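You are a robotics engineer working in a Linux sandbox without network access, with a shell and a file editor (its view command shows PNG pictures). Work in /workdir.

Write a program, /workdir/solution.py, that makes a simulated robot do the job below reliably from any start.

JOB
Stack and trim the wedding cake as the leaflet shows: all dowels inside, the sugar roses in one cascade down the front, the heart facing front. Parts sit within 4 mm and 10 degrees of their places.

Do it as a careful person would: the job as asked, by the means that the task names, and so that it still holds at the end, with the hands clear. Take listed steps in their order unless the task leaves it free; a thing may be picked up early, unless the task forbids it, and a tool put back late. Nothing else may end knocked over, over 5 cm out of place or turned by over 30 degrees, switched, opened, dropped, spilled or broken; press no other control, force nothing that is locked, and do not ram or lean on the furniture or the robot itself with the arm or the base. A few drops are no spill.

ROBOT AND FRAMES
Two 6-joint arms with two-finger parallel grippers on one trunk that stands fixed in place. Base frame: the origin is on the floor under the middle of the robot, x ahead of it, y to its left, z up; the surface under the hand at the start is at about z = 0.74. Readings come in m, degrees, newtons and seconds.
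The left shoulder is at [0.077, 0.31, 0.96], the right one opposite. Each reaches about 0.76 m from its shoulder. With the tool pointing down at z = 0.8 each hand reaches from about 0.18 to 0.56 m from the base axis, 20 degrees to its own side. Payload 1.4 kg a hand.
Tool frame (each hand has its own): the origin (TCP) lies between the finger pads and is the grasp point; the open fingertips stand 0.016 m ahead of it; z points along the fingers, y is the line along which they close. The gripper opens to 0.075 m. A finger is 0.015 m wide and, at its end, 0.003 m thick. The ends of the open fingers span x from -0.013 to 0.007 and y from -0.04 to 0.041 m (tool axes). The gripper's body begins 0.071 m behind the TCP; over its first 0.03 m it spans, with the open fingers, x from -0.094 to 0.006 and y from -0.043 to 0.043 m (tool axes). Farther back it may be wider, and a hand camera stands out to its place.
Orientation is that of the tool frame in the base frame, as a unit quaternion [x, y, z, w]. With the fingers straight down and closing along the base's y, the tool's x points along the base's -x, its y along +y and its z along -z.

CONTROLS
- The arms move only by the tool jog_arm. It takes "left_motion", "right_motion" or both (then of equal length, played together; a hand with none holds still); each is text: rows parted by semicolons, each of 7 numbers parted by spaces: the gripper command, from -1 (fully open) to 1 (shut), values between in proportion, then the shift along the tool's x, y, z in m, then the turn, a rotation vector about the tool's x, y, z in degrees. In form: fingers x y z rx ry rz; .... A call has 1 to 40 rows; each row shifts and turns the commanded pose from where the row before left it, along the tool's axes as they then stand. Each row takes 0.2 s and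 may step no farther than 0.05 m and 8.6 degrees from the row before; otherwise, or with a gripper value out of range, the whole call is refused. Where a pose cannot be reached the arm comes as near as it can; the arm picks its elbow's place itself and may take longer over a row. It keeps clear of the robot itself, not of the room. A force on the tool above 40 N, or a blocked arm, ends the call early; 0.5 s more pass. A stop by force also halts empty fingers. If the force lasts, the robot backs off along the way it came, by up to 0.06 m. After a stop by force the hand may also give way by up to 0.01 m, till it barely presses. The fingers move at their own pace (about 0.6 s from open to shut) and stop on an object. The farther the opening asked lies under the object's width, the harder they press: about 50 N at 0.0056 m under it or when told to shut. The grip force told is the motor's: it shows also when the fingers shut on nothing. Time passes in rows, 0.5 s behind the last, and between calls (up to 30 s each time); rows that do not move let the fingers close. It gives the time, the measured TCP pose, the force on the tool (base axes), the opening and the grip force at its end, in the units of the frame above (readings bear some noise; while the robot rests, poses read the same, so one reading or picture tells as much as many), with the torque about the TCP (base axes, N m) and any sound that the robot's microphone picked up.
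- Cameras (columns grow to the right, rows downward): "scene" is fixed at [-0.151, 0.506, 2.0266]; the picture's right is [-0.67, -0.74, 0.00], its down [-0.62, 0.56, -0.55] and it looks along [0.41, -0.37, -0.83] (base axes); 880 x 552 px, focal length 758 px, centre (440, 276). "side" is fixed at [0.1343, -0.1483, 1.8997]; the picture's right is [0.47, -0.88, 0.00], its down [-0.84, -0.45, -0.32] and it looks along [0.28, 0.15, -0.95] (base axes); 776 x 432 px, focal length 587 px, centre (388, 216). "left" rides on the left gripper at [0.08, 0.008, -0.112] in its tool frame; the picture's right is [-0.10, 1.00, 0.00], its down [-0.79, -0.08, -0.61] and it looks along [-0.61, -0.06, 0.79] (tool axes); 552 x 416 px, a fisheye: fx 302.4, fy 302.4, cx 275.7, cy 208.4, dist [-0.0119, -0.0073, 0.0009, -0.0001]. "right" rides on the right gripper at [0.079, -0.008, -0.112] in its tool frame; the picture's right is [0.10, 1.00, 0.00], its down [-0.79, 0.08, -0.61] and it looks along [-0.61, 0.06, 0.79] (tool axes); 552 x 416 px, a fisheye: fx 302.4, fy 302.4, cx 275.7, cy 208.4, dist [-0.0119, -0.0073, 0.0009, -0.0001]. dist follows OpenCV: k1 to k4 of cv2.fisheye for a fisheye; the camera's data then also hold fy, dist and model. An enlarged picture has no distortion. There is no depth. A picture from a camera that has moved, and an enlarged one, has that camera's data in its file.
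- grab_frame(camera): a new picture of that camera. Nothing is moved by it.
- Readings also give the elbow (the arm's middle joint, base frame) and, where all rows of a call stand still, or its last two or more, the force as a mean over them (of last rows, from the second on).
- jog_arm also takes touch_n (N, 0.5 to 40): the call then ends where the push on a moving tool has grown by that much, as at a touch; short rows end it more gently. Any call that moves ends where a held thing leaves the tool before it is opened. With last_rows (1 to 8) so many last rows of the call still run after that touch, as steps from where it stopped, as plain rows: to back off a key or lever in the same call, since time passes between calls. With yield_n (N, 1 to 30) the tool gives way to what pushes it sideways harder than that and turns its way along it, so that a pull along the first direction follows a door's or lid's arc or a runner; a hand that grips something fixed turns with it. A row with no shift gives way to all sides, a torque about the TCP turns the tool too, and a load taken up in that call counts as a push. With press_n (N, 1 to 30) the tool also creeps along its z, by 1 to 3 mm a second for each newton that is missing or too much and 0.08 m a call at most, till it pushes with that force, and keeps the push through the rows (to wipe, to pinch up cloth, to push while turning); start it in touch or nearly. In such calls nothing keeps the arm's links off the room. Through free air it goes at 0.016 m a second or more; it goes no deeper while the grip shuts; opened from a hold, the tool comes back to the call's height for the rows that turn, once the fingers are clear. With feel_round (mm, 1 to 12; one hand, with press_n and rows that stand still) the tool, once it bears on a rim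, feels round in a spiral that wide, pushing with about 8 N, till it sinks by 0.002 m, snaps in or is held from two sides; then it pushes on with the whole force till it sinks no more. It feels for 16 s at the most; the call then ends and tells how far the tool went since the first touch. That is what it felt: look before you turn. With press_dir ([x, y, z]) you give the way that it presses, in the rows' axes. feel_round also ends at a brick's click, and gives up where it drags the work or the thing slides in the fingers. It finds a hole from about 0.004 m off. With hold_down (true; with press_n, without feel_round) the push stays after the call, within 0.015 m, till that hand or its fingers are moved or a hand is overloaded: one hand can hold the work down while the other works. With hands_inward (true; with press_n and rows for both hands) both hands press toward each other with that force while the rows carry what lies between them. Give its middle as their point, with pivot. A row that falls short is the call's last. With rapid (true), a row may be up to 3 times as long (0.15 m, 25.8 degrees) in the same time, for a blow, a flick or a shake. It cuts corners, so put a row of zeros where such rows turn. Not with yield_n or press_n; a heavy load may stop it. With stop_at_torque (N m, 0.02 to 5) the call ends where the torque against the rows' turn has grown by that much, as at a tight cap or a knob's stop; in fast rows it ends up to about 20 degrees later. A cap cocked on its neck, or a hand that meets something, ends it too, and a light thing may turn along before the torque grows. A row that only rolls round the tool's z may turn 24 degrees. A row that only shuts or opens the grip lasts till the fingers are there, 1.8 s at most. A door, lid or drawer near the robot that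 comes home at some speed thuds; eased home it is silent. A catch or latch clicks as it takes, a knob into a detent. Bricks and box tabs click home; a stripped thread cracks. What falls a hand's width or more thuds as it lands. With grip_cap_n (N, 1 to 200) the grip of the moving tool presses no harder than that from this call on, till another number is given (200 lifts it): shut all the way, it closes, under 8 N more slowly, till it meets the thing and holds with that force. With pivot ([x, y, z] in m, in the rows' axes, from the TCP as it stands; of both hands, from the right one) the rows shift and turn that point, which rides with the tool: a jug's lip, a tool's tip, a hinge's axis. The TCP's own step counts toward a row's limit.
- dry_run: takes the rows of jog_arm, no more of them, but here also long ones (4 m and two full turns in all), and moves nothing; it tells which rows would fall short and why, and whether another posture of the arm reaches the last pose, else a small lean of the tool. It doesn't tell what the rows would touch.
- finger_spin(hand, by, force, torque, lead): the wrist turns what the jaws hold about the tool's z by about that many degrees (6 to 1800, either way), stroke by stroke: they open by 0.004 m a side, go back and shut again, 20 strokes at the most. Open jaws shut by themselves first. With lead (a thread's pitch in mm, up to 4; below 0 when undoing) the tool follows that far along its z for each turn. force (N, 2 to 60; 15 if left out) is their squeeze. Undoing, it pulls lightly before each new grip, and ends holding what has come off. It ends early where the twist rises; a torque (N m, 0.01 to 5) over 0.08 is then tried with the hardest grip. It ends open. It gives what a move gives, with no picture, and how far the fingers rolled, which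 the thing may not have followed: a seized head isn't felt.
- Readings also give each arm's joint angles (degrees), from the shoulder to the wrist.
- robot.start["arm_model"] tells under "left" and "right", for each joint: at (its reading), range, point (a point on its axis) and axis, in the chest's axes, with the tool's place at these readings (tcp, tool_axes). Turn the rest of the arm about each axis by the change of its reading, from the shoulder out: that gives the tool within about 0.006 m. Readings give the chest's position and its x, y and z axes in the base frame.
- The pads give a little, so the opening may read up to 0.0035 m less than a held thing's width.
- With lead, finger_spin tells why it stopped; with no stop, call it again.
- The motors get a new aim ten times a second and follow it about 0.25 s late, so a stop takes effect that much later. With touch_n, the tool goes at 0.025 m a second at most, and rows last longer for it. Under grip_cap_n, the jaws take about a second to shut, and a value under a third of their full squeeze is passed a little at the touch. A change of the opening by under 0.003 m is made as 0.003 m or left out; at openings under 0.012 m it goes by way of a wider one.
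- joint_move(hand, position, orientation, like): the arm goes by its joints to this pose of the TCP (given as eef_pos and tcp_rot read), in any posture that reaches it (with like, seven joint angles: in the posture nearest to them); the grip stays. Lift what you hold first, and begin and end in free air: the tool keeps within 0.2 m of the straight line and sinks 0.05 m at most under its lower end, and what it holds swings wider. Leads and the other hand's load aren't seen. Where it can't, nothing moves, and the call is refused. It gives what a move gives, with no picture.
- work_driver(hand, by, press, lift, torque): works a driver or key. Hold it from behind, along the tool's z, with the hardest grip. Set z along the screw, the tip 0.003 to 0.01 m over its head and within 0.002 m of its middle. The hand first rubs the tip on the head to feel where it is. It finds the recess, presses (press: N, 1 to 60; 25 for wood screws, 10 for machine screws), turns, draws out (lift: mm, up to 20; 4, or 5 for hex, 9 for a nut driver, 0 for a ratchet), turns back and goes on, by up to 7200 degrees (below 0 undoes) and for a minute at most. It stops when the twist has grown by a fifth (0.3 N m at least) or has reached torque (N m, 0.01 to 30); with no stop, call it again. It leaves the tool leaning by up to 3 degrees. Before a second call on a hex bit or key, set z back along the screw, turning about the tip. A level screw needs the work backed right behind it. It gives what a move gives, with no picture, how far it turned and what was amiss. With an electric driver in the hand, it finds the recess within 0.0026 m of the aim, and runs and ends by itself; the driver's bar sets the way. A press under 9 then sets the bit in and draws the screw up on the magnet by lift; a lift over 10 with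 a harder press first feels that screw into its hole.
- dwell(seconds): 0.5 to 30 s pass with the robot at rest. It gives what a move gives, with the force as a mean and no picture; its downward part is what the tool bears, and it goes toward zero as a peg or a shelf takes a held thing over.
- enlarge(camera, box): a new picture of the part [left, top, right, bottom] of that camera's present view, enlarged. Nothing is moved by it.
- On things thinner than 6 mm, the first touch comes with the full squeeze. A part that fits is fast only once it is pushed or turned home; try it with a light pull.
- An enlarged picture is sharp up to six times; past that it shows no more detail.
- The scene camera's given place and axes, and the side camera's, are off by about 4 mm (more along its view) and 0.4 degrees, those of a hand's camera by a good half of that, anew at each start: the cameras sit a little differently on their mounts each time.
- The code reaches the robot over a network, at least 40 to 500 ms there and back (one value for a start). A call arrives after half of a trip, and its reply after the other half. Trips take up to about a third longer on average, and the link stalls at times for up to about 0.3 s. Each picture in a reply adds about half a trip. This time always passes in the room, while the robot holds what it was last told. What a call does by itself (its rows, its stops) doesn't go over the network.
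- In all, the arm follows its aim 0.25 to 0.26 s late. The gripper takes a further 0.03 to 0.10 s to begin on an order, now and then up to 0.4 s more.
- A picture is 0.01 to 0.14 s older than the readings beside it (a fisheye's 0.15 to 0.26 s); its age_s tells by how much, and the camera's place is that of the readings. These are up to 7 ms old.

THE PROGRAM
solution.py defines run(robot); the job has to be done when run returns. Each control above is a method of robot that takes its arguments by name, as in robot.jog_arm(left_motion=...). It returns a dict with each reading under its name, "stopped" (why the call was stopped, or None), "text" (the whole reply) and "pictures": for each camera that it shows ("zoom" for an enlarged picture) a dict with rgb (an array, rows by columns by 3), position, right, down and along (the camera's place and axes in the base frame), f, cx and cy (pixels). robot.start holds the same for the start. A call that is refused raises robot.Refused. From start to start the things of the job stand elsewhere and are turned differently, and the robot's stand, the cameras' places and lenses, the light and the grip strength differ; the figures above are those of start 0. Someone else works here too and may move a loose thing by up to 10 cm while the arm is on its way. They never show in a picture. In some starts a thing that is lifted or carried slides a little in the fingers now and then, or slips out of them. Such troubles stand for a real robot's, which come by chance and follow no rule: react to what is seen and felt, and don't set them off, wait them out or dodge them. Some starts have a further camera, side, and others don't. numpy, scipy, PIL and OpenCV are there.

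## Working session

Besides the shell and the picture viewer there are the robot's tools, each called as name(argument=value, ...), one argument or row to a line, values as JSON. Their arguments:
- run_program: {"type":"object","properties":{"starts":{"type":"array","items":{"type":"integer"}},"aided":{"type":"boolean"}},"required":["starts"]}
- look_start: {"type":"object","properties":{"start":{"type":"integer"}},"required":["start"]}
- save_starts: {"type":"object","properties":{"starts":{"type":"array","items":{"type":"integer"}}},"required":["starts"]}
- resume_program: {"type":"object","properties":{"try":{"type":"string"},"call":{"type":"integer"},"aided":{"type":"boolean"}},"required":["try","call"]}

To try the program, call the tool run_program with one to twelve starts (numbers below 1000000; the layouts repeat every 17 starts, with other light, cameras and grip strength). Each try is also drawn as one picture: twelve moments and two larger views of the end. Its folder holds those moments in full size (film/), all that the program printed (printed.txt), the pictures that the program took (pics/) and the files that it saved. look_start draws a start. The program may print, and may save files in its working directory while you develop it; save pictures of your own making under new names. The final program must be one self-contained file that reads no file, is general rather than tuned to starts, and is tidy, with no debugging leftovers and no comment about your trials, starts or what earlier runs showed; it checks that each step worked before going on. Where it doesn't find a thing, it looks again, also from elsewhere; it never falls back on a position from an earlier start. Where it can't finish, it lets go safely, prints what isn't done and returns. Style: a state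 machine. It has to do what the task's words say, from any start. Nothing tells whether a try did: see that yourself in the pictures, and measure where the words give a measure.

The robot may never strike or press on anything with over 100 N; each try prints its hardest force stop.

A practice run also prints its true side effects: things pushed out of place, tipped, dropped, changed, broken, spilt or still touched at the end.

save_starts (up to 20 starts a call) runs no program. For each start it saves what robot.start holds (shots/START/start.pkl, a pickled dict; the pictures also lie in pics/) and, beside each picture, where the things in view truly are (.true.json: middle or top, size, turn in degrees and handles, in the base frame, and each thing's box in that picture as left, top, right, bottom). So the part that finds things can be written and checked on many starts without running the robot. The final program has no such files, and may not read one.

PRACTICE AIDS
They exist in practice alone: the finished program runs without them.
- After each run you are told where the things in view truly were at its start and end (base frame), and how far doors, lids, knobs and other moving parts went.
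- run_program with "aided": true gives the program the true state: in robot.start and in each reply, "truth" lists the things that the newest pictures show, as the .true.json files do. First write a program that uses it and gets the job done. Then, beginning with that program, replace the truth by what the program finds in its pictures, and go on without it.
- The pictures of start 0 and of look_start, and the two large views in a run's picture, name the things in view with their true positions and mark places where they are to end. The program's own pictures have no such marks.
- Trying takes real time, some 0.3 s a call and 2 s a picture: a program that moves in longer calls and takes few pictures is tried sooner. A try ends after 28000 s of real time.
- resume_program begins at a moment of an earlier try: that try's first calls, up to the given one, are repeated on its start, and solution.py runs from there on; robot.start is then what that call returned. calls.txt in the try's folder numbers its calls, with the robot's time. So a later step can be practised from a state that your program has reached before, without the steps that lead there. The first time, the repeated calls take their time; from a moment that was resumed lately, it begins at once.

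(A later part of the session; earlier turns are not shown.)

```bash
cd /workdir; cat src/d_things.py src/e_fit.py
```

```text
# ----------------------------------------------------------------------------------------------
# The things of the job (sizes in millimetres)
# ----------------------------------------------------------------------------------------------
TABLE = 0.74
PEG_DIAGONAL = 0.0168
TRUNK = Model([Solid(boxed([(318, 892, 740), (318, 892, 847)]))]
              + [Solid(lathe([(58, 847), (58, 1000)], (0.06, side, 0), 12)) for side in (-0.3, 0.3)])

# How a part is held: the TCP's height over its origin and distance short of its axis; the headings (from its
# own yaw) and the lean of the hand that suit it; the opening to approach with; the opening and force of the grip.
Hold = namedtuple("Hold", "height short headings lean opening width force")
ANY_HEADING = np.arange(-180, 180, 10)


class Thing:
    """A shape and its believed place: an offset from its carrier (a thing or a hand), or from the base frame."""

    def __init__(self, name, model, rise=0.0, colour=None, footprint=None, period=360, holes=()):
        self.name, self.model = name, model
        self.rise = rise * MM          # height of its origin above its foot
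        self.colour = colour
        self.footprint = footprint     # lower and upper rim of its main body
        self.period = period           # the turn after which it looks the same
        self.holes = list(holes)       # middle and diameter of each
        self.sure = 0.68               # the share of its edges that a picture must confirm
        self.hold, self.weight = None, 0.0
        self.squash = 1.0              # the share of its width that the grip leaves to a soft thing
        self.carrier, self.offset, self.parts = None, None, []
        self.fixed = False             # it stands fast, with its front toward the robot
        self.done = False

    @property
    def pose(self):
        return self.offset if self.carrier is None else self.carrier.pose @ self.offset

    @property
    def place(self):
        return self.pose[:3, 3]

    def put(self, offset, carrier=None):
        if self.carrier is not None:
            self.carrier.parts.remove(self)
        if carrier is not None:
            carrier.parts.append(self)
        self.carrier, self.offset = carrier, offset
        return self

    @property
    def base(self):
        """The thing on the table that carries it."""
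        return self.carrier.base if isinstance(self.carrier, Thing) else self

    @property
    def foot(self):
        return carry(self.pose, -self.rise * UP)

    @property
    def height(self):
        return max(solid.points[:, 2].max() for solid in self.model.solids) + self.rise

    @property
    def radius(self):
        return length(self.model.solids[0].points[:, :2]).max()

    def whole(self, weight=1.0):
        """Its model together with everything that it carries, whose edges get the given weight."""
        return sum((part.whole().moved(part.offset, weight) for part in self.parts), self.model)

    def placed(self):
        return self.whole().moved(self.pose)


def rims(holes, weight):
    return [(lathe([(diameter / 2, 0)], hole), weight) for hole, diameter in holes]


def make_tier(name, radius, height, peg, dowel_holes=(), rose_holes=()):
    """The origin is the middle of the top face; at yaw 0 the tier stands as the leaflet shows it."""
    rounded = [(radius - 2.8 + 2.8 * np.cos(a), 2.8 * np.sin(a) - 2.8) for a in np.radians([0, 45, 90])]
    solids = [Solid(lathe([(radius, 10 - height), *rounded], sides=48)),
              Solid(lathe([(radius + 0.3, -height), (radius + 0.3, 10 - height)], sides=48), 0.3),
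              Solid(boxed([(12, 12, 0), (12, 12, peg - 3), (8, 8, peg)]))]
    creases = [(boxed([(12, 12, 0), (12, 12, peg - 3)])[[corner, corner + 4]], 0.4) for corner in range(4)]
    footprint = lathe([(radius, 15 - height)]), lathe([(radius, 0)])
    holes = [(hole, 13) for hole in dowel_holes] + [(hole, 6.5) for hole in rose_holes]
    tier = Thing(name, Model(solids, creases + rims(holes, 2)), height, "cream", footprint, 360 if holes else 90, holes)
    tier.peg, tier.dowel_holes, tier.rose_holes = peg * MM, list(dowel_holes), list(rose_holes)
    tier.weight = 1.65e-5 * radius ** 2 * height
    tier.hold = Hold(20 * MM, 0, (-135, -45, 45, 135), 30, 0.034, 0.014, 5)
    return tier


def make_large_tier():
    tier = make_tier("large tier", 100, 80, 30, polar(46 * MM, [-45, 45, -135, 135]), polar(88 * MM, [124, 154, 184]))
    tier.model += Model([Solid(lathe([(118, -80), (118, -81)], sides=48), 0.5), Solid(lathe([(90, -81), (90, -110)]), 0)])
    tier.rise, tier.sure, tier.fixed = 110 * MM, 0.56, True
    return tier


def make_dowel(name, size):
    """The origin is the lower tip."""
    dowel = Thing(name, Model([Solid(lathe([(4.5, 0), (6, 2.1), (6, size - 2.1), (4.5, size)]))]), period=10)
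    dowel.stem = size * MM
    dowel.hold = Hold((size - 8) * MM, 0, ANY_HEADING, 35, 0.032, 0.011, 25)
    return dowel


def make_rose():
    """The origin is the tip of the stem."""
    rose = Thing("rose", Model([Solid(lathe([(1.75, 0), (2.75, 1.5), (2.75, 30)], sides=16)),
                                Solid(lathe([(11, 28), (13.5, 37), (7, 42)]), 0.3)]), period=10)
    rose.stem, rose.pinkness, rose.sure = 26 * MM, 0.0, 0.6
    rose.hold = Hold(45 * MM, 6 * MM, ANY_HEADING, 40, 0.044, 0.029, 10)
    return rose


def make_holder(name, depth, width, diameter, sunk, slots):
    """A wooden block whose origin is the middle of its top face; slots lists (x, y, part)."""
    body = boxed([(depth, width, -28), (depth, width, 0)])
    holes = [MM * np.array([x, y, 0.0]) for x, y, _ in slots]
    lines = [(body[4:], 0.5)] + rims([(hole, diameter) for hole in holes], 0.7)
    holder = Thing(name, Model([Solid(body)], lines), 28, "wood", (body[:4], body[4:]))
    for hole, (_, _, part) in zip(holes, slots):
        part.put(pose(hole - sunk * MM * UP), holder)
    return holder


def make_heart():
    """The origin is the middle of its foot; at yaw 0 it faces front."""
    foot = boxed([(22, 22, 0), (22, 22, 30)])
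    bead = lathe([(2.6 * np.cos(a), 2.6 * np.sin(a)) for a in np.radians([-70, -35, 0, 35, 70])], sides=8)
    bends = MM * np.array([(0, 0, 31.6), (0, 24.3, 55), (0, 27.6, 66), (0, 21.8, 74.4), (0, 13, 77.8), (0, 4, 73.9), (0, 0, 66.3)])
    wire = [Solid(np.vstack([bead + a * [1, side, 1], bead + b * [1, side, 1]]), 0.4)
            for side in (-1, 1) for a, b in zip(bends, bends[1:])]
    heart = Thing("heart", Model([Solid(foot), *wire], [(foot[4:], 0.5)]), 0, "gold", (foot[:4] + 0.004 * UP, foot[4:] - 0.004 * UP), 180)
    heart.sure = 0.53
    heart.hold = Hold(29 * MM, 4 * MM, (-90, 90), 40, 0.044, 0.021, 15)
    return heart


def make_leaflet():
    """The origin is the middle of its lower front edge."""
    sheet = MM * np.array([(x + thick, y, z) for x, z in ((0, 0), (152, 261)) for y in (-212.5, 212.5) for thick in (0, 2)])
    return Thing("leaflet", Model([Solid(sheet), Solid(np.vstack([sheet * [1, 0.97, 0.97] + [0.003, 0, 0], sheet * [1.2, 0.97, 0]]), 0)]))


class Slot:
    """A place for a part of some kind: its seat on the host that takes it, and how far it slides to get there."""

    def __init__(self, kind, host, seat, depth=0.0, let_go=0.0, is_hole=False):
        self.kind, self.host, self.seat, self.depth, self.is_hole = kind, host, seat, depth, is_hole
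        self.let_go = let_go    # the height over the seat at which the fingers open

    def __str__(self):
        return f"{self.kind} on the {self.host.name}"

    @property
    def pose(self):
        return self.seat if self.host is None else self.host.pose @ self.seat

    @property
    def mouth(self):
        """Where the part's foot begins to go in: the top of the hole or the tip of the peg."""
        return self.pose[:3, 3] + self.depth * UP if self.is_hole else self.host.place + self.depth * UP


def hole_for(kind, part, tier, hole, guided):
    return Slot(kind, tier, pose(hole - part.stem * UP), part.stem, part.stem - guided, True)


def peg_for(part, tier):
    """The grip narrows a soft tier's socket, so that it takes only the peg's tip till the fingers ease."""
    return Slot(part.name, tier, pose(part.rise * UP), tier.peg, tier.peg - 0.003 if part.weight else 0.001)


class World:
    """Everything that is on the table."""

    def __init__(self):
        self.large = make_large_tier()
        self.medium = make_tier("medium tier", 70, 62, 30, polar(29 * MM, [0, -120, 120]), polar(58 * MM, [186, 230]))
        self.small = make_tier("small tier", 42.5, 56, 24)
        self.long_dowels = [make_dowel("long dowel", 76) for _ in range(4)]
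        self.short_dowels = [make_dowel("short dowel", 58) for _ in range(3)]
        self.roses = [make_rose() for _ in range(5)]
        self.rack = make_holder("dowel rack", 90, 200, 13.6, 20,
                                [(25, y, dowel) for y, dowel in zip((-75, -25, 25, 75), self.long_dowels)]
                                + [(-25, y, dowel) for y, dowel in zip((-50, 0, 50), self.short_dowels)])
        self.block = make_holder("flower block", 95, 170, 7.6, 16,
                                 [(*at, rose) for at, rose in zip(((27, -60), (27, 0), (27, 60), (-27, -30), (-27, 30)), self.roses)])
        self.heart, self.leaflet = make_heart(), make_leaflet()
        self.things = [self.large, self.leaflet, self.medium, self.small, self.rack, self.block, self.heart,
                       *self.long_dowels, *self.short_dowels, *self.roses]
        self.setbacks, self.dice = 0, np.random.default_rng(0)

    def whim(self, shape):
        """Costs by chance, so that a step that has failed is not tried in just the same way again."""
        return self.dice.uniform(0, min(1.2 * self.setbacks, 4), shape)

    def leaflet_steps(self):
        """The slots in the order in which the leaflet fills them."""
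        large, medium = self.large, self.medium
        roses = [(tier, hole) for tier in (large, medium) for hole in tier.rose_holes]
        return [*(hole_for("long dowel", self.long_dowels[0], large, hole, 0.03) for hole in large.dowel_holes),
                peg_for(medium, large),
                *(hole_for("short dowel", self.short_dowels[0], medium, hole, 0.026) for hole in medium.dowel_holes),
                peg_for(self.small, medium),
                *(hole_for(colour + " rose", self.roses[0], tier, hole, 0.018)
                  for colour, (tier, hole) in zip(("blue", "pink", "blue", "pink", "blue"), roses)),
                peg_for(self.heart, self.small)]

    def spare(self, kind):
        """The parts of a kind that have yet to be set; one that is already somewhere on the cake comes first."""
        parts = [thing for thing in self.things if thing.name == kind and not thing.done]
        return [part for part in parts if part.base is self.large] or parts

    def unknown(self):
        """The things that have to be found."""
        return [thing for thing in self.things if thing.offset is None and thing is not self.leaflet]

    def cake_around(self, host):
        """The cake with the marks of one tier alone, since each has some play on its peg."""
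        def shape(thing):
            return sum(map(shape, thing.parts), thing.model.moved(thing.pose, float(thing.colour == "cream")))
        return Model(shape(self.large).solids, host.model.moved(host.pose).lines)

    def standing(self, but=None):
        """The things that are known to stand on the table itself."""
        return [thing for thing in self.things if thing.carrier is None and thing.offset is not None and thing is not but]

    def obstacles(self, but=None):
        def shape(thing):
            parts = (shape(part) for part in thing.parts if part is not but)
            return sum(parts, thing.model.moved(thing.pose))
        return sum((shape(thing) for thing in self.standing(but)), TRUNK)


# ----------------------------------------------------------------------------------------------
# Fitting a model to the edges in a picture
# ----------------------------------------------------------------------------------------------
MOST_TRIES = 36


def nearest_edges(view, points, directions, reach):
    """For each point: its pixel, the edge's normal, the way to the best edge across it, and that edge's strength."""
    pixels = view.project(points)
    tangent = unit(view.project(points + 1e-4 * directions) - pixels)
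    normal = tangent[:, ::-1] * [1, -1]
    steps = np.arange(-reach - 2, reach + 3)
    line = pixels[:, None] + steps[:, None] * normal[:, None]
    profile = sum(view.sample(view.colours, line + side * tangent[:, None]) for side in (-1.5, 0, 1.5)) / 3
    change = length(profile[:, 2:] - profile[:, :-2])
    before, here, after = change[:, :-2], change[:, 1:-1], change[:, 2:]
    strength = here / (profile[:, 2:-2].mean(-1) + 60)
    score = np.minimum(strength, 0.15 + 0.2 * strength) * np.exp(-(steps[2:-2] / reach) ** 2)
    score *= (here >= after) & (here > before)
    best = np.arange(len(points)), score.argmax(1)
    bend = np.minimum(before[best] - 2 * here[best] + after[best], -1e-9)
    offset = steps[2:-2][best[1]] + np.clip(0.5 * (before[best] - after[best]) / bend, -0.5, 0.5)
    usable = (score[best] > 0) & view.shows(pixels) & view.shows(pixels + offset[:, None] * normal)
    return pixels, normal, offset, usable * ramp(strength[best], 0.02, 0.08)


def edge_table(view, model, placed, slopes, window, scale):
    """A row for each point on the model's visible edges: the way in pixels to the picture's edge, that edge's
    strength, the point's weight, the window, and how far each of the slopes of the pose moves the point that way."""
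    local, directions, weights = model.edges(carry(inverse(placed), view.eye), 5 / scale)
    shown = np.flatnonzero(view.shows(view.project(carry(placed, local)))) if len(local) else []
    if len(shown) < 10:
        return np.zeros((0, 4 + len(slopes)))
    points = carry(placed, local[shown])
    pixels, normal, offset, strength = nearest_edges(view, points, directions[shown] @ placed[:3, :3].T, window)
    slide = np.stack([((view.project(points + 1e-5 * axis) - pixels) * normal).sum(1) for axis in np.eye(3)], 1) / 1e-5
    rates = np.stack([(carry(slope, local[shown]) * slide).sum(1) for slope in slopes], 1)
    return np.c_[offset, strength, weights[shown], np.full(len(shown), window), rates]


def adjust(sights, place, spread, reach):
    """Finds the values with which the edges of some models lie on those of the pictures.

    sights: pairs of a view and a model. place(values): the pose of each of the models.
    spread: how far each value may be from zero.
    reach: how far from the models' edges the pictures are searched at first, in metres (for all, or for each).
    Returns the values, and for each sight the share of the visible edges that the picture confirms.
    """
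    spread, values = np.array(spread, float), np.zeros(len(spread))
    scales = np.array([view.f / length(view.eye - carry(placed, model.solids[0].middle))
                       for (view, model), placed in zip(sights, place(values))])
    widest = np.clip(reach * scales, 3, 60)
    for windows in [*np.geomspace(widest, 3, 1 + int(2.5 * np.log(widest.max() / 3))).round().astype(int), [3] * len(sights)]:
        poses = np.array(place(values))
        slopes = np.stack([(place(values + 1e-3 * step) - poses) / 1e-3 for step in np.diag(spread)], 1)
        tables = [edge_table(*sight, *details) for sight, *details in zip(sights, poses, slopes, windows, scales)]
        table, step = np.vstack(tables), np.zeros(len(spread))
        (offset, strength, weights, window), rates = table[:, :4].T, table[:, 4:]
        for width in np.geomspace(window, np.maximum(0.7, window / 5), 6):
            trust = 0.25 * weights * strength / (width + (offset - rates @ step) ** 2 / width) ** 2
            step = np.linalg.solve(rates.T @ (rates * trust[:, None]) + np.eye(len(step)), rates.T @ (trust * offset) - values / spread)
        values = values + step * spread
    confirmed = [(table[:, 1] > 0.15) & (abs(table[:, 0] - table[:, 4:] @ step) < max(1.0, 0.0003 * scale))
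                 for table, scale in zip(tables, scales)]
    return values, np.array([table[:, 2] @ good / (table[:, 2].sum() + 3) for table, good in zip(tables, confirmed)])


def fit(view, model, guess, spread, reach):
    """Moves one model from a guess, which may be off by the spread (three shifts, three turns), onto one picture."""
    values, qualities = adjust([(view, model)], lambda values: [nudged(guess, values)], spread, reach)
    return nudged(guess, values), qualities[0]


def likely_shifts(view, model, guess, limits, step):
    """Shifts within the limits that bring the model's edges near the picture's, with their scores, the best first."""
    local, directions, weights = model.edges(carry(inverse(guess), view.eye), max(0.002, model.bulk() / 25))
    points, directions = carry(guess, local), directions @ guess[:3, :3].T
    shown = np.flatnonzero(view.shows(view.project(points))) if len(points) else []
    if len(shown) < 10:
        return []
    shown = shown[::1 + len(shown) // 120]
    points, directions, weights = points[shown], directions[shown], weights[shown]
    across = 0.7 * step * unit(np.cross(directions, points - view.eye))
    aside = view.project(points + across) - view.project(points)
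    shifts = np.array(list(itertools.product(*(step * np.arange(-count, count + 1) for count in (np.array(limits) / step).round()))))
    pixels = view.project(points + shifts[:, None])
    left, right = view.sample(view.colours, pixels + aside), view.sample(view.colours, pixels - aside)
    strength = ramp(length(left - right) / ((left + right).mean(-1) / 2 + 60), 0.03, 0.2) * view.shows(pixels)
    scores, found = strength @ weights / weights.sum(), []
    sight = unit(points.mean(0) - view.eye)
    while len(found) < MOST_TRIES and scores.max() > 0:
        best = scores.argmax()
        found.append((scores[best], shifts[best]))
        scores[length(np.cross(shifts - shifts[best], sight)) < 1.6 * step] = 0
    return found


def seek(view, model, guesses, spread, rounds=2):
    """Like fit, but for several guesses that may each be off by twice the spread."""
    limits = 2 * np.array(spread[:3])
    step = min(max(limits.max() / 8, 0.003), model.bulk() / 12)
    limits = np.minimum(limits, 8 * step)
    starts = [(score, pose(shift) @ guess) for guess in guesses for score, shift in likely_shifts(view, model, guess, limits, step)]
    best = guesses[0], 0.0
    for tries, (_, start) in enumerate(sorted(starts, key=lambda start: -start[0])[:MOST_TRIES]):
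        best = max(best, fit(view, model, start, spread, 1.4 * step), key=lambda trial: trial[1])
        if best[1] > max(0.85 - 0.015 * tries, 0.72):
            return best
    if rounds > 1:
        best = max(best, seek(view, model, [best[0]], np.multiply(spread, (0.5, 0.5, 0.5, 1, 1, 1)), rounds - 1), key=lambda trial: trial[1])
    return best
```

```bash
cd /workdir; cat src/f_find.py src/g_arm.py
```

```text
# ----------------------------------------------------------------------------------------------
# Finding a standing thing in a picture
# ----------------------------------------------------------------------------------------------
def likely_poses(view, thing, centre, span, count):
    """Poses on the table at which the thing's footprint is filled with its colour and the ground around it is not."""
    cell = 0.004
    steps = np.arange(-span, span, cell)
    ground = np.stack(np.meshgrid(centre[0] + steps, centre[1] + steps, [TABLE + thing.rise], indexing="ij"), -1)[:, :, 0]
    levels = [ground + rim[0, 2] * UP for rim in thing.footprint]
    shown = np.all([view.shows(view.project(level)) for level in levels], 0).astype(float)
    filled = shown * np.min([view.likeness(thing.colour, level) for level in levels], 0)
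    covered = (filled + shown * (1 - np.max([view.likeness("blue", level) for level in levels], 0))) / 2
    rim = thing.footprint[0]
    half = int(length(rim[:, :2]).max() / cell) + 6
    yaws = np.arange(0, 180, 10) if thing.holes == [] and thing.period == 360 else np.zeros(1)
    scores = []
    for yaw in yaws:
        inner = np.zeros((2 * half + 1,) * 2, np.uint8)
        corners = carry(upright((0, 0, 0), yaw), rim)[:, 1::-1] / cell + half
        cv2.fillPoly(inner, [corners.round().astype(np.int32)], 1)
        outer = cv2.dilate(inner, np.ones((9, 9))) - cv2.dilate(inner, np.ones((3, 3)))
        means = []
        for zone, image in ((inner, filled), (outer, covered)):
            total, area = (cv2.filter2D(layer, -1, zone.astype(float), borderType=cv2.BORDER_CONSTANT) for layer in (image, shown))
            means.append(total / np.maximum(area, 0.6 * zone.sum()))
        scores.append(means[0] - means[1])
    best, poses = np.max(scores, 0), []
    while len(poses) < count and best.max() > 0.25:
        at = np.unravel_index(best.argmax(), best.shape)
        poses.append(upright(ground[at], yaws[np.argmax([score[at] for score in scores])]))
        best[length(ground - ground[at]) < 0.04] = 0
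    return poses


def turn_by_holes(view, tier, placed, turns):
    """Which of the turns about its own axis brings a tier's open holes onto spots that are darker than their surroundings."""
    view = view.behind([part.whole().moved(placed @ part.offset) for part in tier.parts])
    rings = np.array([[lathe([(share * diameter, 0)], hole, 8) for share in (0.25, 0.8)] for hole, diameter in tier.holes])
    pixels = view.project(np.array([carry(placed @ upright((0, 0, 0), turn), rings) for turn in turns]))
    bright, shown = view.tones(pixels)[0], view.shows(pixels)
    darkness = ramp(np.median(bright[:, :, 1], -1) - bright[:, :, 0].mean(-1), 0.02, 0.4) * shown[:, :, 0].all(-1)
    return turns[np.argmax(darkness.sum(1) - 0.1 * (turns / turns.max()) ** 2)]


def best_turn(view, thing, placed, slack):
    """Tries the turns about its own axis that the thing's outline does not tell apart."""
    if thing.holes:
        turns = [0, turn_by_holes(view, thing, placed, np.arange(-40, 41) if thing.fixed else np.arange(-180, 180))][thing.fixed:]
    else:
        turns = range(0, thing.period, 15 if thing.period < 360 else 360)
    spread = (0.005, 0.005, slack[0], slack[1], slack[1], 8)
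    return max((fit(view, thing.whole(), placed @ upright((0, 0, 0), turn), spread, 0.004) for turn in turns), key=lambda trial: trial[1])


def best_pose(view, thing, guess, slack):
    """The pose near a guess that the picture confirms best, and how well.

    slack: how far the camera may be from where it is thought to be (metres, degrees).
    """
    model, spread = thing.whole(), (0.012, 0.012, slack[0], slack[1], slack[1], 10)
    if thing.colour == "cream":
        return best_turn(view, thing, seek(view, Model(model.solids), [guess], spread)[0], slack)
    turns = (0, 180) if thing.period == 360 else range(0, thing.period, 15)
    return seek(view, model, [guess @ upright((0, 0, 0), turn) for turn in turns], spread)


def find_leaflet(view, leaflet, cake):
    """The leaflet stands behind the cake and faces the robot."""
    trials = [fit(view, leaflet.model, upright([cake[0] + back, cake[1] + aside, TABLE], yaw), (0.03, 0.03, 0.003, 0.3, 0.3, 10), 0.03)
              for back in (0.18, 0.22, 0.26) for aside in (-0.12, -0.06, 0, 0.06, 0.12) for yaw in (-8, 8)]
    return max(trials, key=lambda trial: trial[1])


# ----------------------------------------------------------------------------------------------
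# The arms: kinematics, the shape of the hand, cameras and motion
# ----------------------------------------------------------------------------------------------
SHOULDER_OUT, UPPER_ARM, FOREARM, WRIST = 0.02, 0.26404, 0.25225, 0.0738
WRIST_TO_TCP = np.array([0.044, 0.0, 0.1664])
JOINT_LOW = np.array([-145, -86, 8, -73, -86, -116])
JOINT_HIGH = np.array([145, 116, 159, 100, 86, 116])
JOINT_GIVE = np.array([0.7, 0.7, 0.7, 3.0, 3.0, 3.0])    # degrees per newton metre
SWING_BACKLASH = 0.11
WIDE_OPEN = 0.075


class Trouble(Exception):
    """A step did not work."""


def hand_pose(position, heading, lean):
    """Fingers that point down, leaning forward along the heading, and close along a level line."""
    return upright(position, heading) @ pose(axes=turned([0, 180 - lean, 0]))


def heading_and_lean(tool):
    heading = np.degrees(np.arctan2(-tool[0, 1], tool[1, 1]))
    return heading, np.degrees(np.arctan2(tool[:3, 2] @ polar(1, heading), -tool[2, 2]))


def joints_of(root, tools):
    """Swing, lift, elbow bend, wrist pitch, wrist yaw and roll for one or many tool poses."""
    across, along = tools[..., :3, 0], tools[..., :3, 2]
    wrist = tools[..., :3, 3] - tools[..., :3, :3] @ WRIST_TO_TCP - root
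    swing = np.arctan2(wrist[..., 1], wrist[..., 0])
    out = polar(1, np.degrees(swing))
    yaw = np.arcsin((along * np.cross(UP, out)).sum(-1))
    slope = np.arctan2((along * out).sum(-1), along[..., 2]) % (2 * np.pi)
    level = np.cos(slope)[..., None] * out - np.sin(slope)[..., None] * UP
    roll = np.arctan2((across * np.cross(along, level)).sum(-1), (across * level).sum(-1))
    ahead = length(wrist[..., :2]) - SHOULDER_OUT - WRIST * np.sin(slope)
    above = wrist[..., 2] - WRIST * np.cos(slope)
    bend = np.arccos(np.clip((ahead ** 2 + above ** 2 - UPPER_ARM ** 2 - FOREARM ** 2) / (2 * UPPER_ARM * FOREARM), -1, 1))
    lift = np.arctan2(ahead, above) - np.arctan2(FOREARM * np.sin(bend), UPPER_ARM + FOREARM * np.cos(bend))
    return np.degrees(np.stack([swing, lift, bend, slope - lift - bend, yaw, roll], -1))


def links_of(root, joints):
    """The frames at the elbow, at the wrist's two joints and at the TCP."""
    swing, lift, bend, pitch, yaw, roll = joints
    frames = [upright(root, swing) @ pose([SHOULDER_OUT, 0, 0])]
    for angle, link in ((lift, UPPER_ARM), (bend, FOREARM), (pitch, WRIST)):
        frames.append(frames[-1] @ pose(axes=turned([0, angle, 0])) @ pose(link * UP))
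    return [*frames[1:], frames[-1] @ pose(axes=turned([-yaw, 0, 0]) @ turned(roll * UP)) @ pose(WRIST_TO_TCP)]


def tool_of(root, joints):
    return links_of(root, joints)[-1]


def sag(root, joints, weight):
    """The angles by which a weight in the fingers pulls the joints back."""
    levers = np.array([tool_of(root, joints + step)[2, 3] for step in np.degrees(1e-4) * np.eye(6)]) - tool_of(root, joints)[2, 3]
    return JOINT_GIVE * weight * levers / 1e-4


def between(start, end, shift, turn):
    """Poses from after the start up to the end, no farther apart than the given shift and turn."""
    way, twist = end[:3, 3] - start[:3, 3], turn_of(start[:3, :3].T @ end[:3, :3])
    count = int(max(length(way) / shift, length(twist) / turn)) + 1
    return [pose(start[:3, 3] + share * way, start[:3, :3] @ turned(share * twist)) for share in np.arange(1, count + 1) / count]


def gripper_model(opening):
    """The gripper as its own camera sees it."""
    tip = [(5.3, 0.2, 16), (5.3, 3.2, 16), (-6.7, 0.2, 16), (-6.7, 2, 16)]
    waist = [(6, 0.2, -10), (6, 7, -10), (-32, 1.5, -10), (-32, 5, -10)]
    root = [(6, 22.7, -48), (6, 1, -62), (6, 26.5, -62), (-90, 8, -62), (-90, 9, -62)]
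    fingers = [Solid((MM * np.array(piece) + [0, opening / 2, 0]) * [1, side, 1])
               for side in (-1, 1) for piece in (tip + waist, waist + root)]
    return Model([*fingers, Solid(boxed([(110, 110, -62), (110, 110, -100)]) - [0.044, 0, 0], 0)])


def gripper_balls(opening):
    """Balls (x, y, z, radius) that stand for the fingers, the gripper's body, its camera and the wrist."""
    finger = MM * np.array([(x, y, z, 0) for z, near, far, thick in
                            ((16, 6, -6, 3), (5, 6, -16, 5), (-8, 6, -27, 7), (-22, 6, -40, 12), (-36, 6, -53, 18), (-48, 6, -68, 24), (-58, 6, -93, 27))
                            for x, y in ((near, 0), (near, thick), (far, 0), (far, 2 + thick / 3))])
    body = [(x, y, -80, 18) for x in (-78, -44, -10) for y in (-32, 0, 32)]
    body += [(82, 0, -114, 28), (50, 0, -122, 15), (20, 0, -128, 15), (-44, 0, -120, 42), (-44, 0, -170, 48), (-44, 0, -220, 52)]
    return np.vstack([(finger + [0, opening / 2, 0, 0]) * [1, side, 1, 1] for side in (-1, 1)] + [MM * np.array(body)])


class Camera:
    """A camera that is fixed in the room."""

    pose = np.eye(4)
    slack = (0.004, 0.5)

    def __init__(self, robot, name):
        self.robot, self.name = robot, name
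        self.lens = View(robot.start["pictures"][name])

    def look(self, at=None, radius=None):
        """A new picture, enlarged around a point if one is given."""
        if at is None:
            view = View(self.robot.grab_frame(camera=self.name)["pictures"][self.name])
        else:
            local, size = carry(inverse(self.pose), at), self.lens.size
            half = np.clip(self.lens.f * radius / length(local - self.lens.eye), 40, size.min() / 2 - 1)
            middle = np.clip(self.lens.project(local), half, size - half)
            box = [int(edge) for edge in (*(middle - half), *(middle + half))]
            view = View(self.robot.enlarge(camera=self.name, box=box)["pictures"]["zoom"])
        view.eye, view.axes = self.lens.eye, self.lens.axes
        view.move(self.pose)
        return view


class Arm(Camera):
    """An arm with its gripper and camera.

    The readings are off by some degrees and millimetres. What the camera tells about that is kept
    as a correction, so that `pose` and all goals are true poses in the base frame.
    """

    slack = (0.015, 3.0)

    def __init__(self, robot, name):
        super().__init__(robot, name)
        self.root = np.add(robot.start["chest position"], [*robot.start["arm_model"][name]["point"][0][:2], 0])
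        self.shift, self.twist = np.zeros(3), np.eye(3)
        self.parts, self.grip, self.load = [], -1.0, 0.0
        self.swing = None
        self.lead = np.outer([-1, 1], [0.3, 1.0, 0.6, 0.5, 0.42, 0.3])
        self.take(robot.start)
        self.command = self.motors
        self.lens.move(inverse(self.reading))

    def take(self, reply):
        axes = Rotation.from_quat(reply[self.name + "_tcp_rot"]).as_matrix()
        self.motors = pose(reply[self.name + "_eef_pos"], axes)
        swing = joints_of(self.root, self.motors)[0]
        self.swing = swing if self.swing is None else np.clip(self.swing, swing - SWING_BACKLASH, swing + SWING_BACKLASH)
        self.reading = upright(self.root, self.swing - swing) @ pose(-self.root) @ self.motors
        self.opening = reply[self.name + "_grip_width"]

    @property
    def pose(self):
        return pose(self.reading[:3, 3] + self.shift, self.reading[:3, :3] @ self.twist)

    def as_read(self, tool):
        return pose(tool[:3, 3] - self.shift, tool[:3, :3] @ self.twist.T)

    def correct(self, matrix):
        true = matrix @ self.pose
        self.shift, self.twist = true[:3, 3] - self.reading[:3, 3], self.reading[:3, :3].T @ true[:3, :3]

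    def calibrate(self):
        """Finds the camera's true place on the hand from the fingers in its picture."""
        view = self.look()
        view.move(inverse(self.pose))
        fingers, quality = fit(view, gripper_model(self.opening), np.eye(4), (0.002,) * 3 + (0.25,) * 3, 0.006)
        if quality > 0.45:
            self.lens.move(inverse(fingers))
        return quality > 0.45

    def gripper(self):
        return gripper_model(self.opening).moved(self.pose)

    def balls(self):
        """The hand and what it holds, in the tool's frame."""
        corners = [point for part in self.parts for solid in part.whole().moved(part.offset).solids
                   for point in solid.points[::1 + len(solid.points) // 24]]
        return np.vstack([gripper_balls(self.opening), *([*corner, 0] for corner in corners)])

    def bulk(self, tool=None):
        """The room that the hand and the forearm take up."""
        tool = self.pose if tool is None else tool
        around, balls = unit(np.array(list(itertools.product((-1, 0, 1), repeat=3)))), gripper_balls(self.opening)
        forearm = [frame[:3, 3] + 0.04 * around for frame in links_of(self.root, joints_of(self.root, tool))[:2]]
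        return Model([Solid(carry(tool, balls[:, None, :3] + balls[:, None, 3:] * around)), Solid(forearm)])

    def rows(self, commands):
        """The text of a motion from the present commanded pose through these."""
        changes = [inverse(before) @ after for before, after in zip([self.command, *commands], commands)]
        rows = [" ".join(f"{value:.6f}" for value in (self.grip, *change[:3, 3], *turn_of(change[:3, :3]))) for change in changes]
        return {self.name + "_motion": "; ".join(rows)}

    def can_go(self, *goals):
        """Asks the robot whether the arm would get through the goals without meeting the trunk or the other arm."""
        return "fall short" not in self.robot.dry_run(**self.rows([self.as_read(goal) for goal in goals]))["text"]

    def jog(self, commands, **options):
        """Sends the commanded poses as rows. Returns why the call was stopped, if it was."""
        steps = [step for before, after in zip([self.command, *commands], commands) for step in between(before, after, 0.048, 8.3)]
        for first in range(0, len(steps), 40):
            reply = self.robot.jog_arm(**self.rows(steps[first:first + 40]), **options)
            self.take(reply)
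            if reply["stopped"] or "commanded pose is now" in reply["text"] or "out of reach" in reply["text"]:
                self.command = self.motors
                return reply["stopped"] or "fell short"
            self.command = steps[first:first + 40][-1]
        return None

    def go(self, *goals, pace=0.03, free=True):
        """Moves in straight lines through the goals, by at most `pace` metres a row.

        Each joint trails its command by an angle that depends on the load and on the way it turns. The
        commands lead by that angle, which is learnt from the moves that end in free air.
        """
        path = [self.reading]
        for goal in goals:
            path += between(path[-1], self.as_read(goal), pace, 200 * pace)
        angles = joints_of(self.root, np.array(path))
        lead, anchor, way, commands = self.trail(), angles[0], np.zeros(6, int), []
        for before, after in zip(angles, angles[1:]):
            turning = abs(after - anchor) > 0.05
            way, anchor = np.where(turning, np.sign(after - anchor), way).astype(int), np.where(turning, after, anchor)
            lead = np.where(turning, self.lead[(way + 1) // 2, range(6)], np.clip(lead, *self.lead))
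            commands += [joints + lead + sag(self.root, joints, self.load) for joints in ([after] if commands else [before, after])]
        commands += commands[-1:] * (4 if pace > 0.012 else 2)    # so that even the next picture shows the arm at rest
        stopped = self.jog([tool_of(self.root, np.clip(joints, JOINT_LOW, JOINT_HIGH)) for joints in commands])
        if free and not stopped:
            self.learn(way, abs(angles[-1] - angles[0]).max() > 4)
        return stopped

    def trail(self):
        now = joints_of(self.root, self.reading)
        return joints_of(self.root, self.command) - now - sag(self.root, now, self.load)

    def learn(self, way, far):
        trail = self.trail()
        for joint in np.flatnonzero(way):
            side = (way[joint] + 1) // 2
            error = trail[joint] - self.lead[side, joint]
            self.lead[side, joint] += 0.7 * error
            self.lead[1 - side, joint] += 0.4 * error * far
            play = np.clip(self.lead[1, joint] - self.lead[0, joint], 0.3, 3.5)
            self.lead[1 - side, joint] = self.lead[side, joint] - way[joint] * play

    def open(self, opening):
        self.grip = float(np.clip(1 - 2 * opening / WIDE_OPEN, -1, 1))
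        self.jog([self.command])

    def close(self, force):
        self.grip = 1.0
        self.jog([self.command], grip_cap_n=force)

    def hold(self, part, offset):
        """Notes that the fingers have taken the part."""
        part.put(offset, self)
        self.load, part.squash = part.weight, self.opening / PEG_DIAGONAL if part.weight else 1.0

    def release(self, offset, carrier=None):
        """Notes that the part has left the fingers, and where it is now (None: unknown)."""
        self.load, self.parts[0].squash = 0.0, 1.0
        self.parts[0].put(offset, carrier)

    def wait(self, seconds):
        self.take(self.robot.dwell(seconds=seconds))
```

```bash
cd /workdir; cat src/h_plan.py src/i_see.py
```

```text
# ----------------------------------------------------------------------------------------------
# Planning: how to hold a part, and which way to go
# ----------------------------------------------------------------------------------------------
def gaps(obstacles, tools, balls, far=0.1):
    """For each tool pose, the least distance of the balls from the obstacles and the table."""
    centres = np.einsum("...ij,nj->...ni", tools[..., :3, :3], balls[:, :3]) + tools[..., None, :3, 3]
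    return (np.minimum(obstacles.clearance(centres, far), centres[..., 2] - TABLE) - balls[:, 3]).min(-1)


def eyes_of(arm, tools):
    return tools[..., :3, :3] @ arm.lens.eye + tools[..., :3, 3]


def strain(arm, tools):
    """A cost for each tool pose that grows as the joints near their limits."""
    joints = joints_of(arm.root, tools)
    room = np.minimum(joints - JOINT_LOW - [0, 0, 5, 0, 0, 0], JOINT_HIGH - joints).min(-1)
    return np.where(room > 3, 4 * ramp(room, 28, 0) ** 2 + (abs(joints[..., 5]) / 100) ** 2, np.inf)


def pose_costs(arm, obstacles, tools, opening):
    """Strain and nearness to the obstacles, for tool poses whose last axis runs along one short move."""
    cost = strain(arm, tools).max(-1)
    possible = np.isfinite(cost)
    gap = gaps(obstacles, tools[possible], gripper_balls(opening)).min(-1, initial=1)
    cost[possible] += np.where(gap > 0.002, 4 * ramp(gap, 0.016, 0) ** 2, np.inf)
    return cost


def shade(obstacles, point, eyes):
    """From 0 to 1: how much the obstacles stand between each eye and a point on a surface."""
    sight = point + unit(eyes - point)[..., None, :] * np.arange(0.024, 0.14, 0.005)[:, None]
    return ramp(obstacles.clearance(sight).min(-1), 0.005, 0)


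Plan = namedtuple("Plan", "cost arm part slot grasp spin")
LEANS = np.arange(16, 73, 4)


def plan_move(world, arm, part, slot):
    """The best way for this arm to hold the part, and the turn about its own axis with which it lands in the slot."""
    hold, obstacles = part.hold, world.obstacles(part)
    headings = np.array(hold.headings)
    grasps = np.array([[hand_pose(polar(-hold.short, heading, hold.height), heading, lean) for heading in headings] for lean in LEANS])
    pick = pose_costs(arm, obstacles, np.stack([raised(part.pose @ grasps, height) for height in (0, 0.03)], -3), hold.opening)
    tools = np.stack([raised(slot.pose @ grasps, height) for height in (slot.let_go, slot.depth, slot.depth + 0.01)], -3)
    place = pose_costs(arm, obstacles, tools, hold.width + 0.01)
    if slot.is_hole:
        place += 3 * shade(obstacles, slot.mouth, eyes_of(arm, tools[:, :, 1]))
    spins = headings - headings[:, None]
    total = (pick + world.whim(pick.shape))[:, :, None] + (place + world.whim(place.shape))[:, None] + (((LEANS - hold.lean) / 18) ** 2)[:, None, None]
    total = np.where(spins % part.period == 0, total, np.inf)
    lean, start, end = np.unravel_index(total.argmin(), total.shape)
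    return Plan(total.min(), arm, part, slot, grasps[lean, start], spins[start, end])


def best_move(world, arms, parts, slot):
    return min((plan_move(world, arm, part, slot) for arm in arms for part in parts), key=lambda plan: plan.cost)


def free_spots(world, part):
    """Upright poses on the table for the part, place by place, beginning where it is."""
    obstacles = world.obstacles(part)
    grid = np.array([(x, y, TABLE + 0.015) for x in np.arange(0.26, 0.55, 0.07) for y in np.arange(-0.42, 0.43, 0.07)])
    grid = grid[obstacles.clearance(grid, 0.2) > length(part.footprint[0][:, :2]).max() + 0.045]
    for x, y, _ in [part.place, *grid[np.argsort(length(grid - part.place))]]:
        yield [Slot(part.name, None, upright([x, y, TABLE + part.rise], yaw)) for yaw in range(0, part.period, 15)]


def plan_detour(world, arms, part, slot, stops, limit):
    """The first leg of a way by a stop from which the part can be taken up better, or None.

    stops: groups of slots, the most welcome first. The search ends when a way costs less than half the limit.
    """
    home, best = (part.offset, part.carrier), None
    for extra, group in enumerate(stops):
        for stop in group:
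            part.put(stop.seat, stop.host)
            onward = best_move(world, arms, [part], slot).cost + 0.03 * extra
            part.put(*home)
            if onward < limit:
                first = best_move(world, arms, [part], stop)
                if onward + first.cost < limit:
                    best, limit = first, onward + first.cost
        if best is not None and limit < 1 + 0.2 * extra:
            break
    return best


def plan_posts(world, arm, slot, holder, tool):
    """Poses, the best first, from which this arm's camera sees the slot from the side while the other hand works there."""
    options = [(heading, distance, *slant) for heading in ANY_HEADING for distance in (0.24, 0.27, 0.3, 0.33, 0.36, 0.4)
               for slant in ((35, 32), (45, 23), (52, 20))]
    headings, distances, leans, slopes = np.array(options).T
    eyes = slot.mouth + polar(-distances, headings, distances * np.tan(np.radians(slopes)))
    tools = np.array([hand_pose(eye, heading, lean) @ pose(-arm.lens.eye) for eye, heading, lean in zip(eyes, headings, leans)])
    heading, obstacles, balls = heading_and_lean(tool)[0], world.obstacles(), gripper_balls(WIDE_OPEN)
    aside = wrap(heading - headings) * np.sign(arm.root[1])
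    cost = strain(arm, tools) + ((aside - 85) / 25) ** 2 + 8 * abs(distances - 0.3) + ((leans - 43) / 12) ** 2 + world.whim(len(tools))
    tools, eyes, cost = (values[cost < 15] for values in (tools, eyes, cost))
    hand = holder.bulk() + holder.bulk(tool) + holder.bulk(pose(polar(-0.05, heading, 0.04)) @ tool)
    cost += 8 * shade(obstacles, slot.mouth + 0.002 * UP, eyes) + 20 * ramp(gaps(obstacles, tools, balls), 0.045, 0.01)
    cost += 8 * ramp(gaps(hand, tools, balls, 0.14), 0.07, 0.0)
    note('post', np.sort(cost)[:4], np.array(heading_and_lean(tools[cost.argmin()])))
    return tools[np.argsort(cost)[:15]]


def within_reach(arm, tool):
    """The tool pose, drawn in toward the shoulder as far as the arm needs."""
    inward = unit((arm.root - tool[:3, 3]) * [1, 1, 0])
    options = np.array([pose(distance * inward) @ tool for distance in np.arange(0, 0.25, 0.01)])
    return options[np.argmax(joints_of(arm.root, options)[:, 2] > 38)]


def plan_standoff(arm, goal, obstacles, target):
    """A pose near the goal with the target in view, and with room for the error of an arm that has not yet seen where it is."""
    shifts = np.array([polar(aside, heading, up) for aside in (0, 0.02, 0.04, 0.07) for heading in range(0, 360, 45) for up in (0, 0.02, 0.04)])
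    tools = np.array([pose(shift) @ goal for shift in shifts])
    off_centre = np.degrees(np.arccos(unit(target - eyes_of(arm, tools)) @ goal[:3, :3] @ arm.lens.axes[2]))
    cost = np.minimum(strain(arm, tools), 20) / 2 + 10 * ramp(gaps(obstacles, tools, arm.balls()), 0.026, 0) + 25 * length(shifts)
    return tools[np.argmin(cost + 6 * ramp(off_centre, 29, 44))]


def plan_retreat(arm, obstacles):
    """A short straight way out from between the things, within the plane of the fingers."""
    heading = heading_and_lean(arm.pose)[0]
    ways = [polar(-np.cos(slope), heading, np.sin(slope)) for slope in np.radians([60, 90, 35, 10])]
    tools = np.array([[pose(distance * way) @ arm.pose for distance in (0.02, 0.04, 0.06)] for way in ways])
    cost = np.minimum(strain(arm, tools).max(1), 20) + 5 * ramp(gaps(obstacles, tools, arm.balls()), 0.02, -0.005).sum(1)
    return tools[cost.argmin(), -1]


def plan_route(arm, goal, obstacles, lowest=0.0):
    """Via poses that bring the hand and what it holds to the goal with the most room for the least detour."""
    start, balls = arm.pose, arm.balls()
    ends = gaps(obstacles, np.array([start, goal]), balls)
    angles = np.array([heading_and_lean(start), heading_and_lean(goal)])
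    routes = [[goal]] if abs(angles[1, 0] - angles[0, 0]) < 90 and not lowest else []
    for height in max(start[2, 3], goal[2, 3], lowest) + np.array([0, 0.03, 0.06, 0.1, 0.14, 0.19, 0.25]):
        for bulge in (0, 0.08):
            vias = []
            for share in np.linspace(0, 1, 5):
                place = start[:3, 3] + share * (goal[:3, 3] - start[:3, 3])
                place = [place[0] - bulge * (0 < share < 1), place[1], height]
                vias.append(within_reach(arm, hand_pose(place, *(angles[0] + share * (angles[1] - angles[0])))))
            routes.append([*vias, goal])

    def cost(route):
        path = np.array([step for a, b in zip([start, *route], route) for step in between(a, b, 0.015, 5)])
        away = [length(path[:, :3, 3] - end[:3, 3]) for end in (start, goal)]
        wanted = np.minimum(0.04, np.minimum(ends[0] + 0.4 * away[0], ends[1] + 0.4 * away[1]) - 0.002)
        joints = joints_of(arm.root, path)
        beyond = np.maximum(JOINT_LOW + 3 - joints, joints - JOINT_HIGH + 3).clip(0).max()
        lack = (wanted - gaps(obstacles, path, balls)).clip(0).max()
        return 60 * lack + 0.1 * beyond + length(np.diff(path[:, :3, 3], axis=0)).sum()

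    return min(routes, key=cost)


# ----------------------------------------------------------------------------------------------
# Keeping track of the things
# ----------------------------------------------------------------------------------------------
class Watch:
    """Updates the world, and the arms' corrections, from pictures."""

    def __init__(self, world, fixed, arms):
        self.world, self.fixed, self.arms = world, fixed, arms

    def screened(self, view, thing):
        """The view without the parts in which a hand, its load or a nearer thing may hide the thing."""
        distance = np.inf if thing.offset is None else length((thing.base.place - view.eye)[:2])
        models = [other.placed() for other in self.world.standing(thing.base)
                  if length((other.place - view.eye)[:2]) < distance and other is not self.world.leaflet]
        loads = [part.model.moved(arm.pose @ squashed(part.squash) @ part.offset) for arm in self.arms for part in arm.parts]
        return view.behind(models + loads + [arm.gripper() for arm in self.arms])

    def search(self, camera, view, thing, centre, span):
        """Looks for the thing around a point. Returns whether it was found."""
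        for guess in likely_poses(self.screened(view, thing), thing, centre, span, 3):
            bulk = thing.whole().bulk()
            small = bulk * view.f / length(guess[:3, 3] - view.eye) < 70
            closer = camera.look(carry(guess, thing.model.solids[0].middle), 1.5 * bulk) if small else view
            placed, quality = best_pose(self.screened(closer, thing), thing, guess, camera.slack)
            if quality > thing.sure and tilt_of(placed) < 3 * camera.slack[1] + 1:
                self.accept(camera, closer, thing, placed)
                return True
        return False

    def accept(self, camera, view, thing, placed):
        """Things stand upright on the table: any tilt or wrong height in what a hand's camera sees is the arm's."""
        eye = carry(camera.pose, camera.lens.eye)
        axis = np.cross(placed[:3, 2], UP)
        level = pose(eye) @ pose(axes=turned(unit(axis) * tilt_of(placed))) @ pose(-eye)
        level = raised(level, TABLE + thing.rise - (level @ placed)[2, 3])
        seen = level @ placed
        if camera in self.arms:
            camera.correct(level)
        if thing.offset is not None:
            turn = yaw_of(seen) - yaw_of(thing.pose)
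            seen = seen @ upright((0, 0, 0), wrap(turn, thing.period) - turn)
        thing.put(upright(seen[:3, 3], yaw_of(seen)))
        if thing is self.world.block:
            view = copy.copy(view)
            view.move(level)
            self.sort_roses(view)

    def survey(self, things, cameras):
        """Looks for the things all over the table, with one camera after the other."""
        for camera in cameras:
            missing = [thing for thing in things if thing.offset is None and thing.footprint is not None]
            view = camera.look() if missing else None
            for thing in missing:
                before = camera.pose
                if self.search(camera, view, thing, (0.5, 0.0), 0.68):
                    view.move(camera.pose @ inverse(before))

    def place_leaflet(self):
        """Where no camera shows the leaflet, it counts as standing close behind the cake."""
        cake = self.world.large.place
        placed, quality = max((find_leaflet(camera.look(), self.world.leaflet, cake) for camera in self.fixed), key=lambda trial: trial[1])
        self.world.leaflet.put(placed if quality > 0.75 else upright([cake[0] + 0.18, cake[1], TABLE]))

    def locate(self, arm, thing):
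        """Finds a standing thing from where the hand is, also if it has been moved."""
        view = arm.look()
        clear, shift = self.screened(view, thing), 0.008 + 0.045 * length(thing.place - view.eye)
        placed, quality = seek(clear, thing.whole(), [thing.pose], (shift,) * 3 + (3,) * 3)
        if thing.fixed:
            if quality < thing.sure:
                raise Trouble(f"the {thing.name} is not in sight")
            arm.correct(thing.pose @ inverse(placed))
            return
        placed, quality = best_turn(clear, thing, placed, arm.slack)
        if quality > thing.sure:
            self.accept(arm, view, thing, placed)
        elif not self.search(arm, view, thing, thing.place, 0.16):
            thing.put(None)
            raise Trouble(f"the {thing.name} is not where it was")

    def register(self, arm, thing):
        """Corrects the arm's pose by a thing that it has just located."""
        view = self.screened(arm.look(), thing)
        placed, quality = fit(view, thing.whole(), thing.pose, (0.004,) * 3 + (1.0,) * 3, 0.005)
        if quality < thing.sure:
            placed, quality = max((placed, quality), seek(view, thing.whole(), [thing.pose], (0.006,) * 3 + (1.5,) * 3), key=lambda trial: trial[1])
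        if quality < 0.75 * thing.sure:
            raise Trouble(f"the {thing.name} is not in sight")
        arm.correct(thing.pose @ inverse(placed))

    def orbit(self, arm, view, tier):
        """The round cake looks alike from all sides: only the holes tell how far around it the hand is."""
        view = self.screened(view, tier)
        placed = fit(view, self.world.cake_around(tier).moved(inverse(tier.pose)), tier.pose, (0.004,) * 3 + (1.0, 1.0, 0.1), 0.006)[0]
        placed = placed @ upright((0, 0, 0), turn_by_holes(view, tier, placed, np.arange(-10, 10.1, 0.25)))
        note('orbit', arm.name, '%.1f' % yaw_of(placed @ inverse(tier.pose)))
        return tier.pose @ inverse(placed)

    def see_together(self, holder, watcher, part, slot, rough):
        """Corrects the poses of both arms, and the part's place in the fingers, by how both see it over the cake."""
        at = (part.foot + slot.mouth) / 2 + 0.25 * part.height * UP
        radius = max(0.7 * part.height, 0.05, 1.7 * part.radius) + 0.6 * length(part.foot - slot.mouth) + 0.015 * rough
        views = [holder.look() if part.weight else holder.look(at, radius), watcher.look(at, radius)]
        if rough and slot.is_hole:
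            for arm, view, error in [(arm, view, self.orbit(arm, view, slot.host)) for arm, view in zip((holder, watcher), views)]:
                arm.correct(error)
                view.move(error)
        bare = [view.behind([arm.gripper() for arm in self.arms], 0.001) for view in views]
        cake, tool, axis = self.world.cake_around(slot.host), holder.pose, pose(slot.host.place)
        spread, around = ((0.004,) * 3 + (2.0,) * 3, 2.0) if rough else ((0.002,) * 3 + (0.7,) * 3, 0.3)

        def settle(grip):
            held = part.model.moved(part.offset)
            sights = [(view.behind([held.moved(tool @ grip)], 0.003 if rough else 0.001), cake) for view in bare]
            sights += [(view, held + cake.moved(inverse(tool @ grip), 0)) for view in bare]

            def changes(values):
                hand = axis @ upright((0, 0, 0), values[19]) @ inverse(axis) @ nudged(tool, values) @ inverse(tool)
                return hand, nudged(axis, values[6:]) @ inverse(axis), nudged(grip, values[12:]) @ squashed(1 + values[18])

            def place(values):
                hand, eye, grasp = changes(values)
                return [inverse(hand), inverse(eye), tool @ grasp, inverse(eye) @ hand @ tool @ grasp]

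            slip = (0.0015, 0.0005, 0.0015, 1, 3, 1, 0.02 if part.weight else 1e-6)
            reach = np.array([0.008, 0.003, 0.005, 0.008] if rough else [0.004, 0.003, 0.004, 0.004])
            values, qualities = adjust(sights, place, (*spread, 0.002, 0.002, 0.002, 0.3, 0.3, around, *slip, around), reach)
            return qualities, changes(values)

        qualities, found = settle(squashed(part.squash))
        if qualities[3] < 0.7:
            side = copy.copy(bare[1])
            side.move(inverse(tool))
            pivots = [pose(axes=turned([0, angle, 0])) @ squashed(part.squash) for angle in (0, -6, 6, -12, 12, -20, 20, -30, 30)]
            trial = settle(seek(side, part.model.moved(part.offset), pivots, (0.008, 0.0005, 0.008, 1, 5, 1))[0])
            note('SEEK', qualities * 10, trial[0] * 10)
            if trial[0].sum() > qualities.sum() + 0.15:
                qualities, found = trial
        _ST['both'] = qualities, found  # note(
        if np.any(qualities < ([0.35, 0.35, 0.1, 0.1] if rough else [0.35, 0.35, 0.3, 0.6 * part.sure])):
            raise Trouble(f"the {part.name} is not seen over the cake")
        holder.correct(found[0])
        watcher.correct(found[1])
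        part.squash = length(found[2][:3, 1])
        part.put(found[2] @ squashed(1 / part.squash) @ part.offset, holder)

    def height_in(self, arms, part, slot):
        """How high a part that was let go stands over its seat. A dowel that is all the way in does not show."""
        cake = self.world.large
        for arm in arms:
            view = arm.look(slot.mouth, max(0.06, 1.7 * part.radius))
            view.move(cake.pose @ inverse(fit(self.screened(view, cake), cake.whole(), cake.pose, (0.002,) * 3 + (0.3,) * 3, 0.004)[0]))
            view, trials = view.behind([arm.gripper() for arm in self.arms]), []
            for height in np.arange(0, slot.depth + 0.004, 0.004):
                guess = raised(slot.pose, height)
                model = part.model + slot.host.model.moved(inverse(guess) @ slot.host.pose, 0)
                trials.append(fit(view, model, guess, (0.0005, 0.0005, 0.002, 0.5, 0.5, 2), 0.003))
            placed, quality = max(trials, key=lambda trial: trial[1])
            note('heights', np.array([t[1] for t in trials[:9]]) * 10, 'best %.2f at %.1f yaw %.1f' % (quality, 1000 * (placed[2, 3] - slot.pose[2, 3]), wrap(yaw_of(placed) - yaw_of(slot.pose))))
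            height = placed[2, 3] - slot.pose[2, 3]
            if quality > (0.85 if height > 0.003 else 0.5) * part.sure:
                return height
            if "dowel" in part.name:
                return 0.0
        note('UNSEEN')
        return 0.0

    def sort_roses(self, view):
        """Names the roses in the flower block by their colour; the two that look most so are pink."""
        roses = self.world.roses
        for rose in set(roses) & set(self.world.block.parts):
            spots = carry(rose.pose, lathe([(3, 40), (6, 39)], sides=6))
            rose.pinkness += np.mean((view.likeness("pink", spots) - view.likeness("blue", spots)) * view.shows(view.project(spots)))
        for rank, rose in enumerate(sorted(roses, key=lambda rose: -rose.pinkness)):
            rose.name = "pink rose" if rank < 2 else "blue rose"
```

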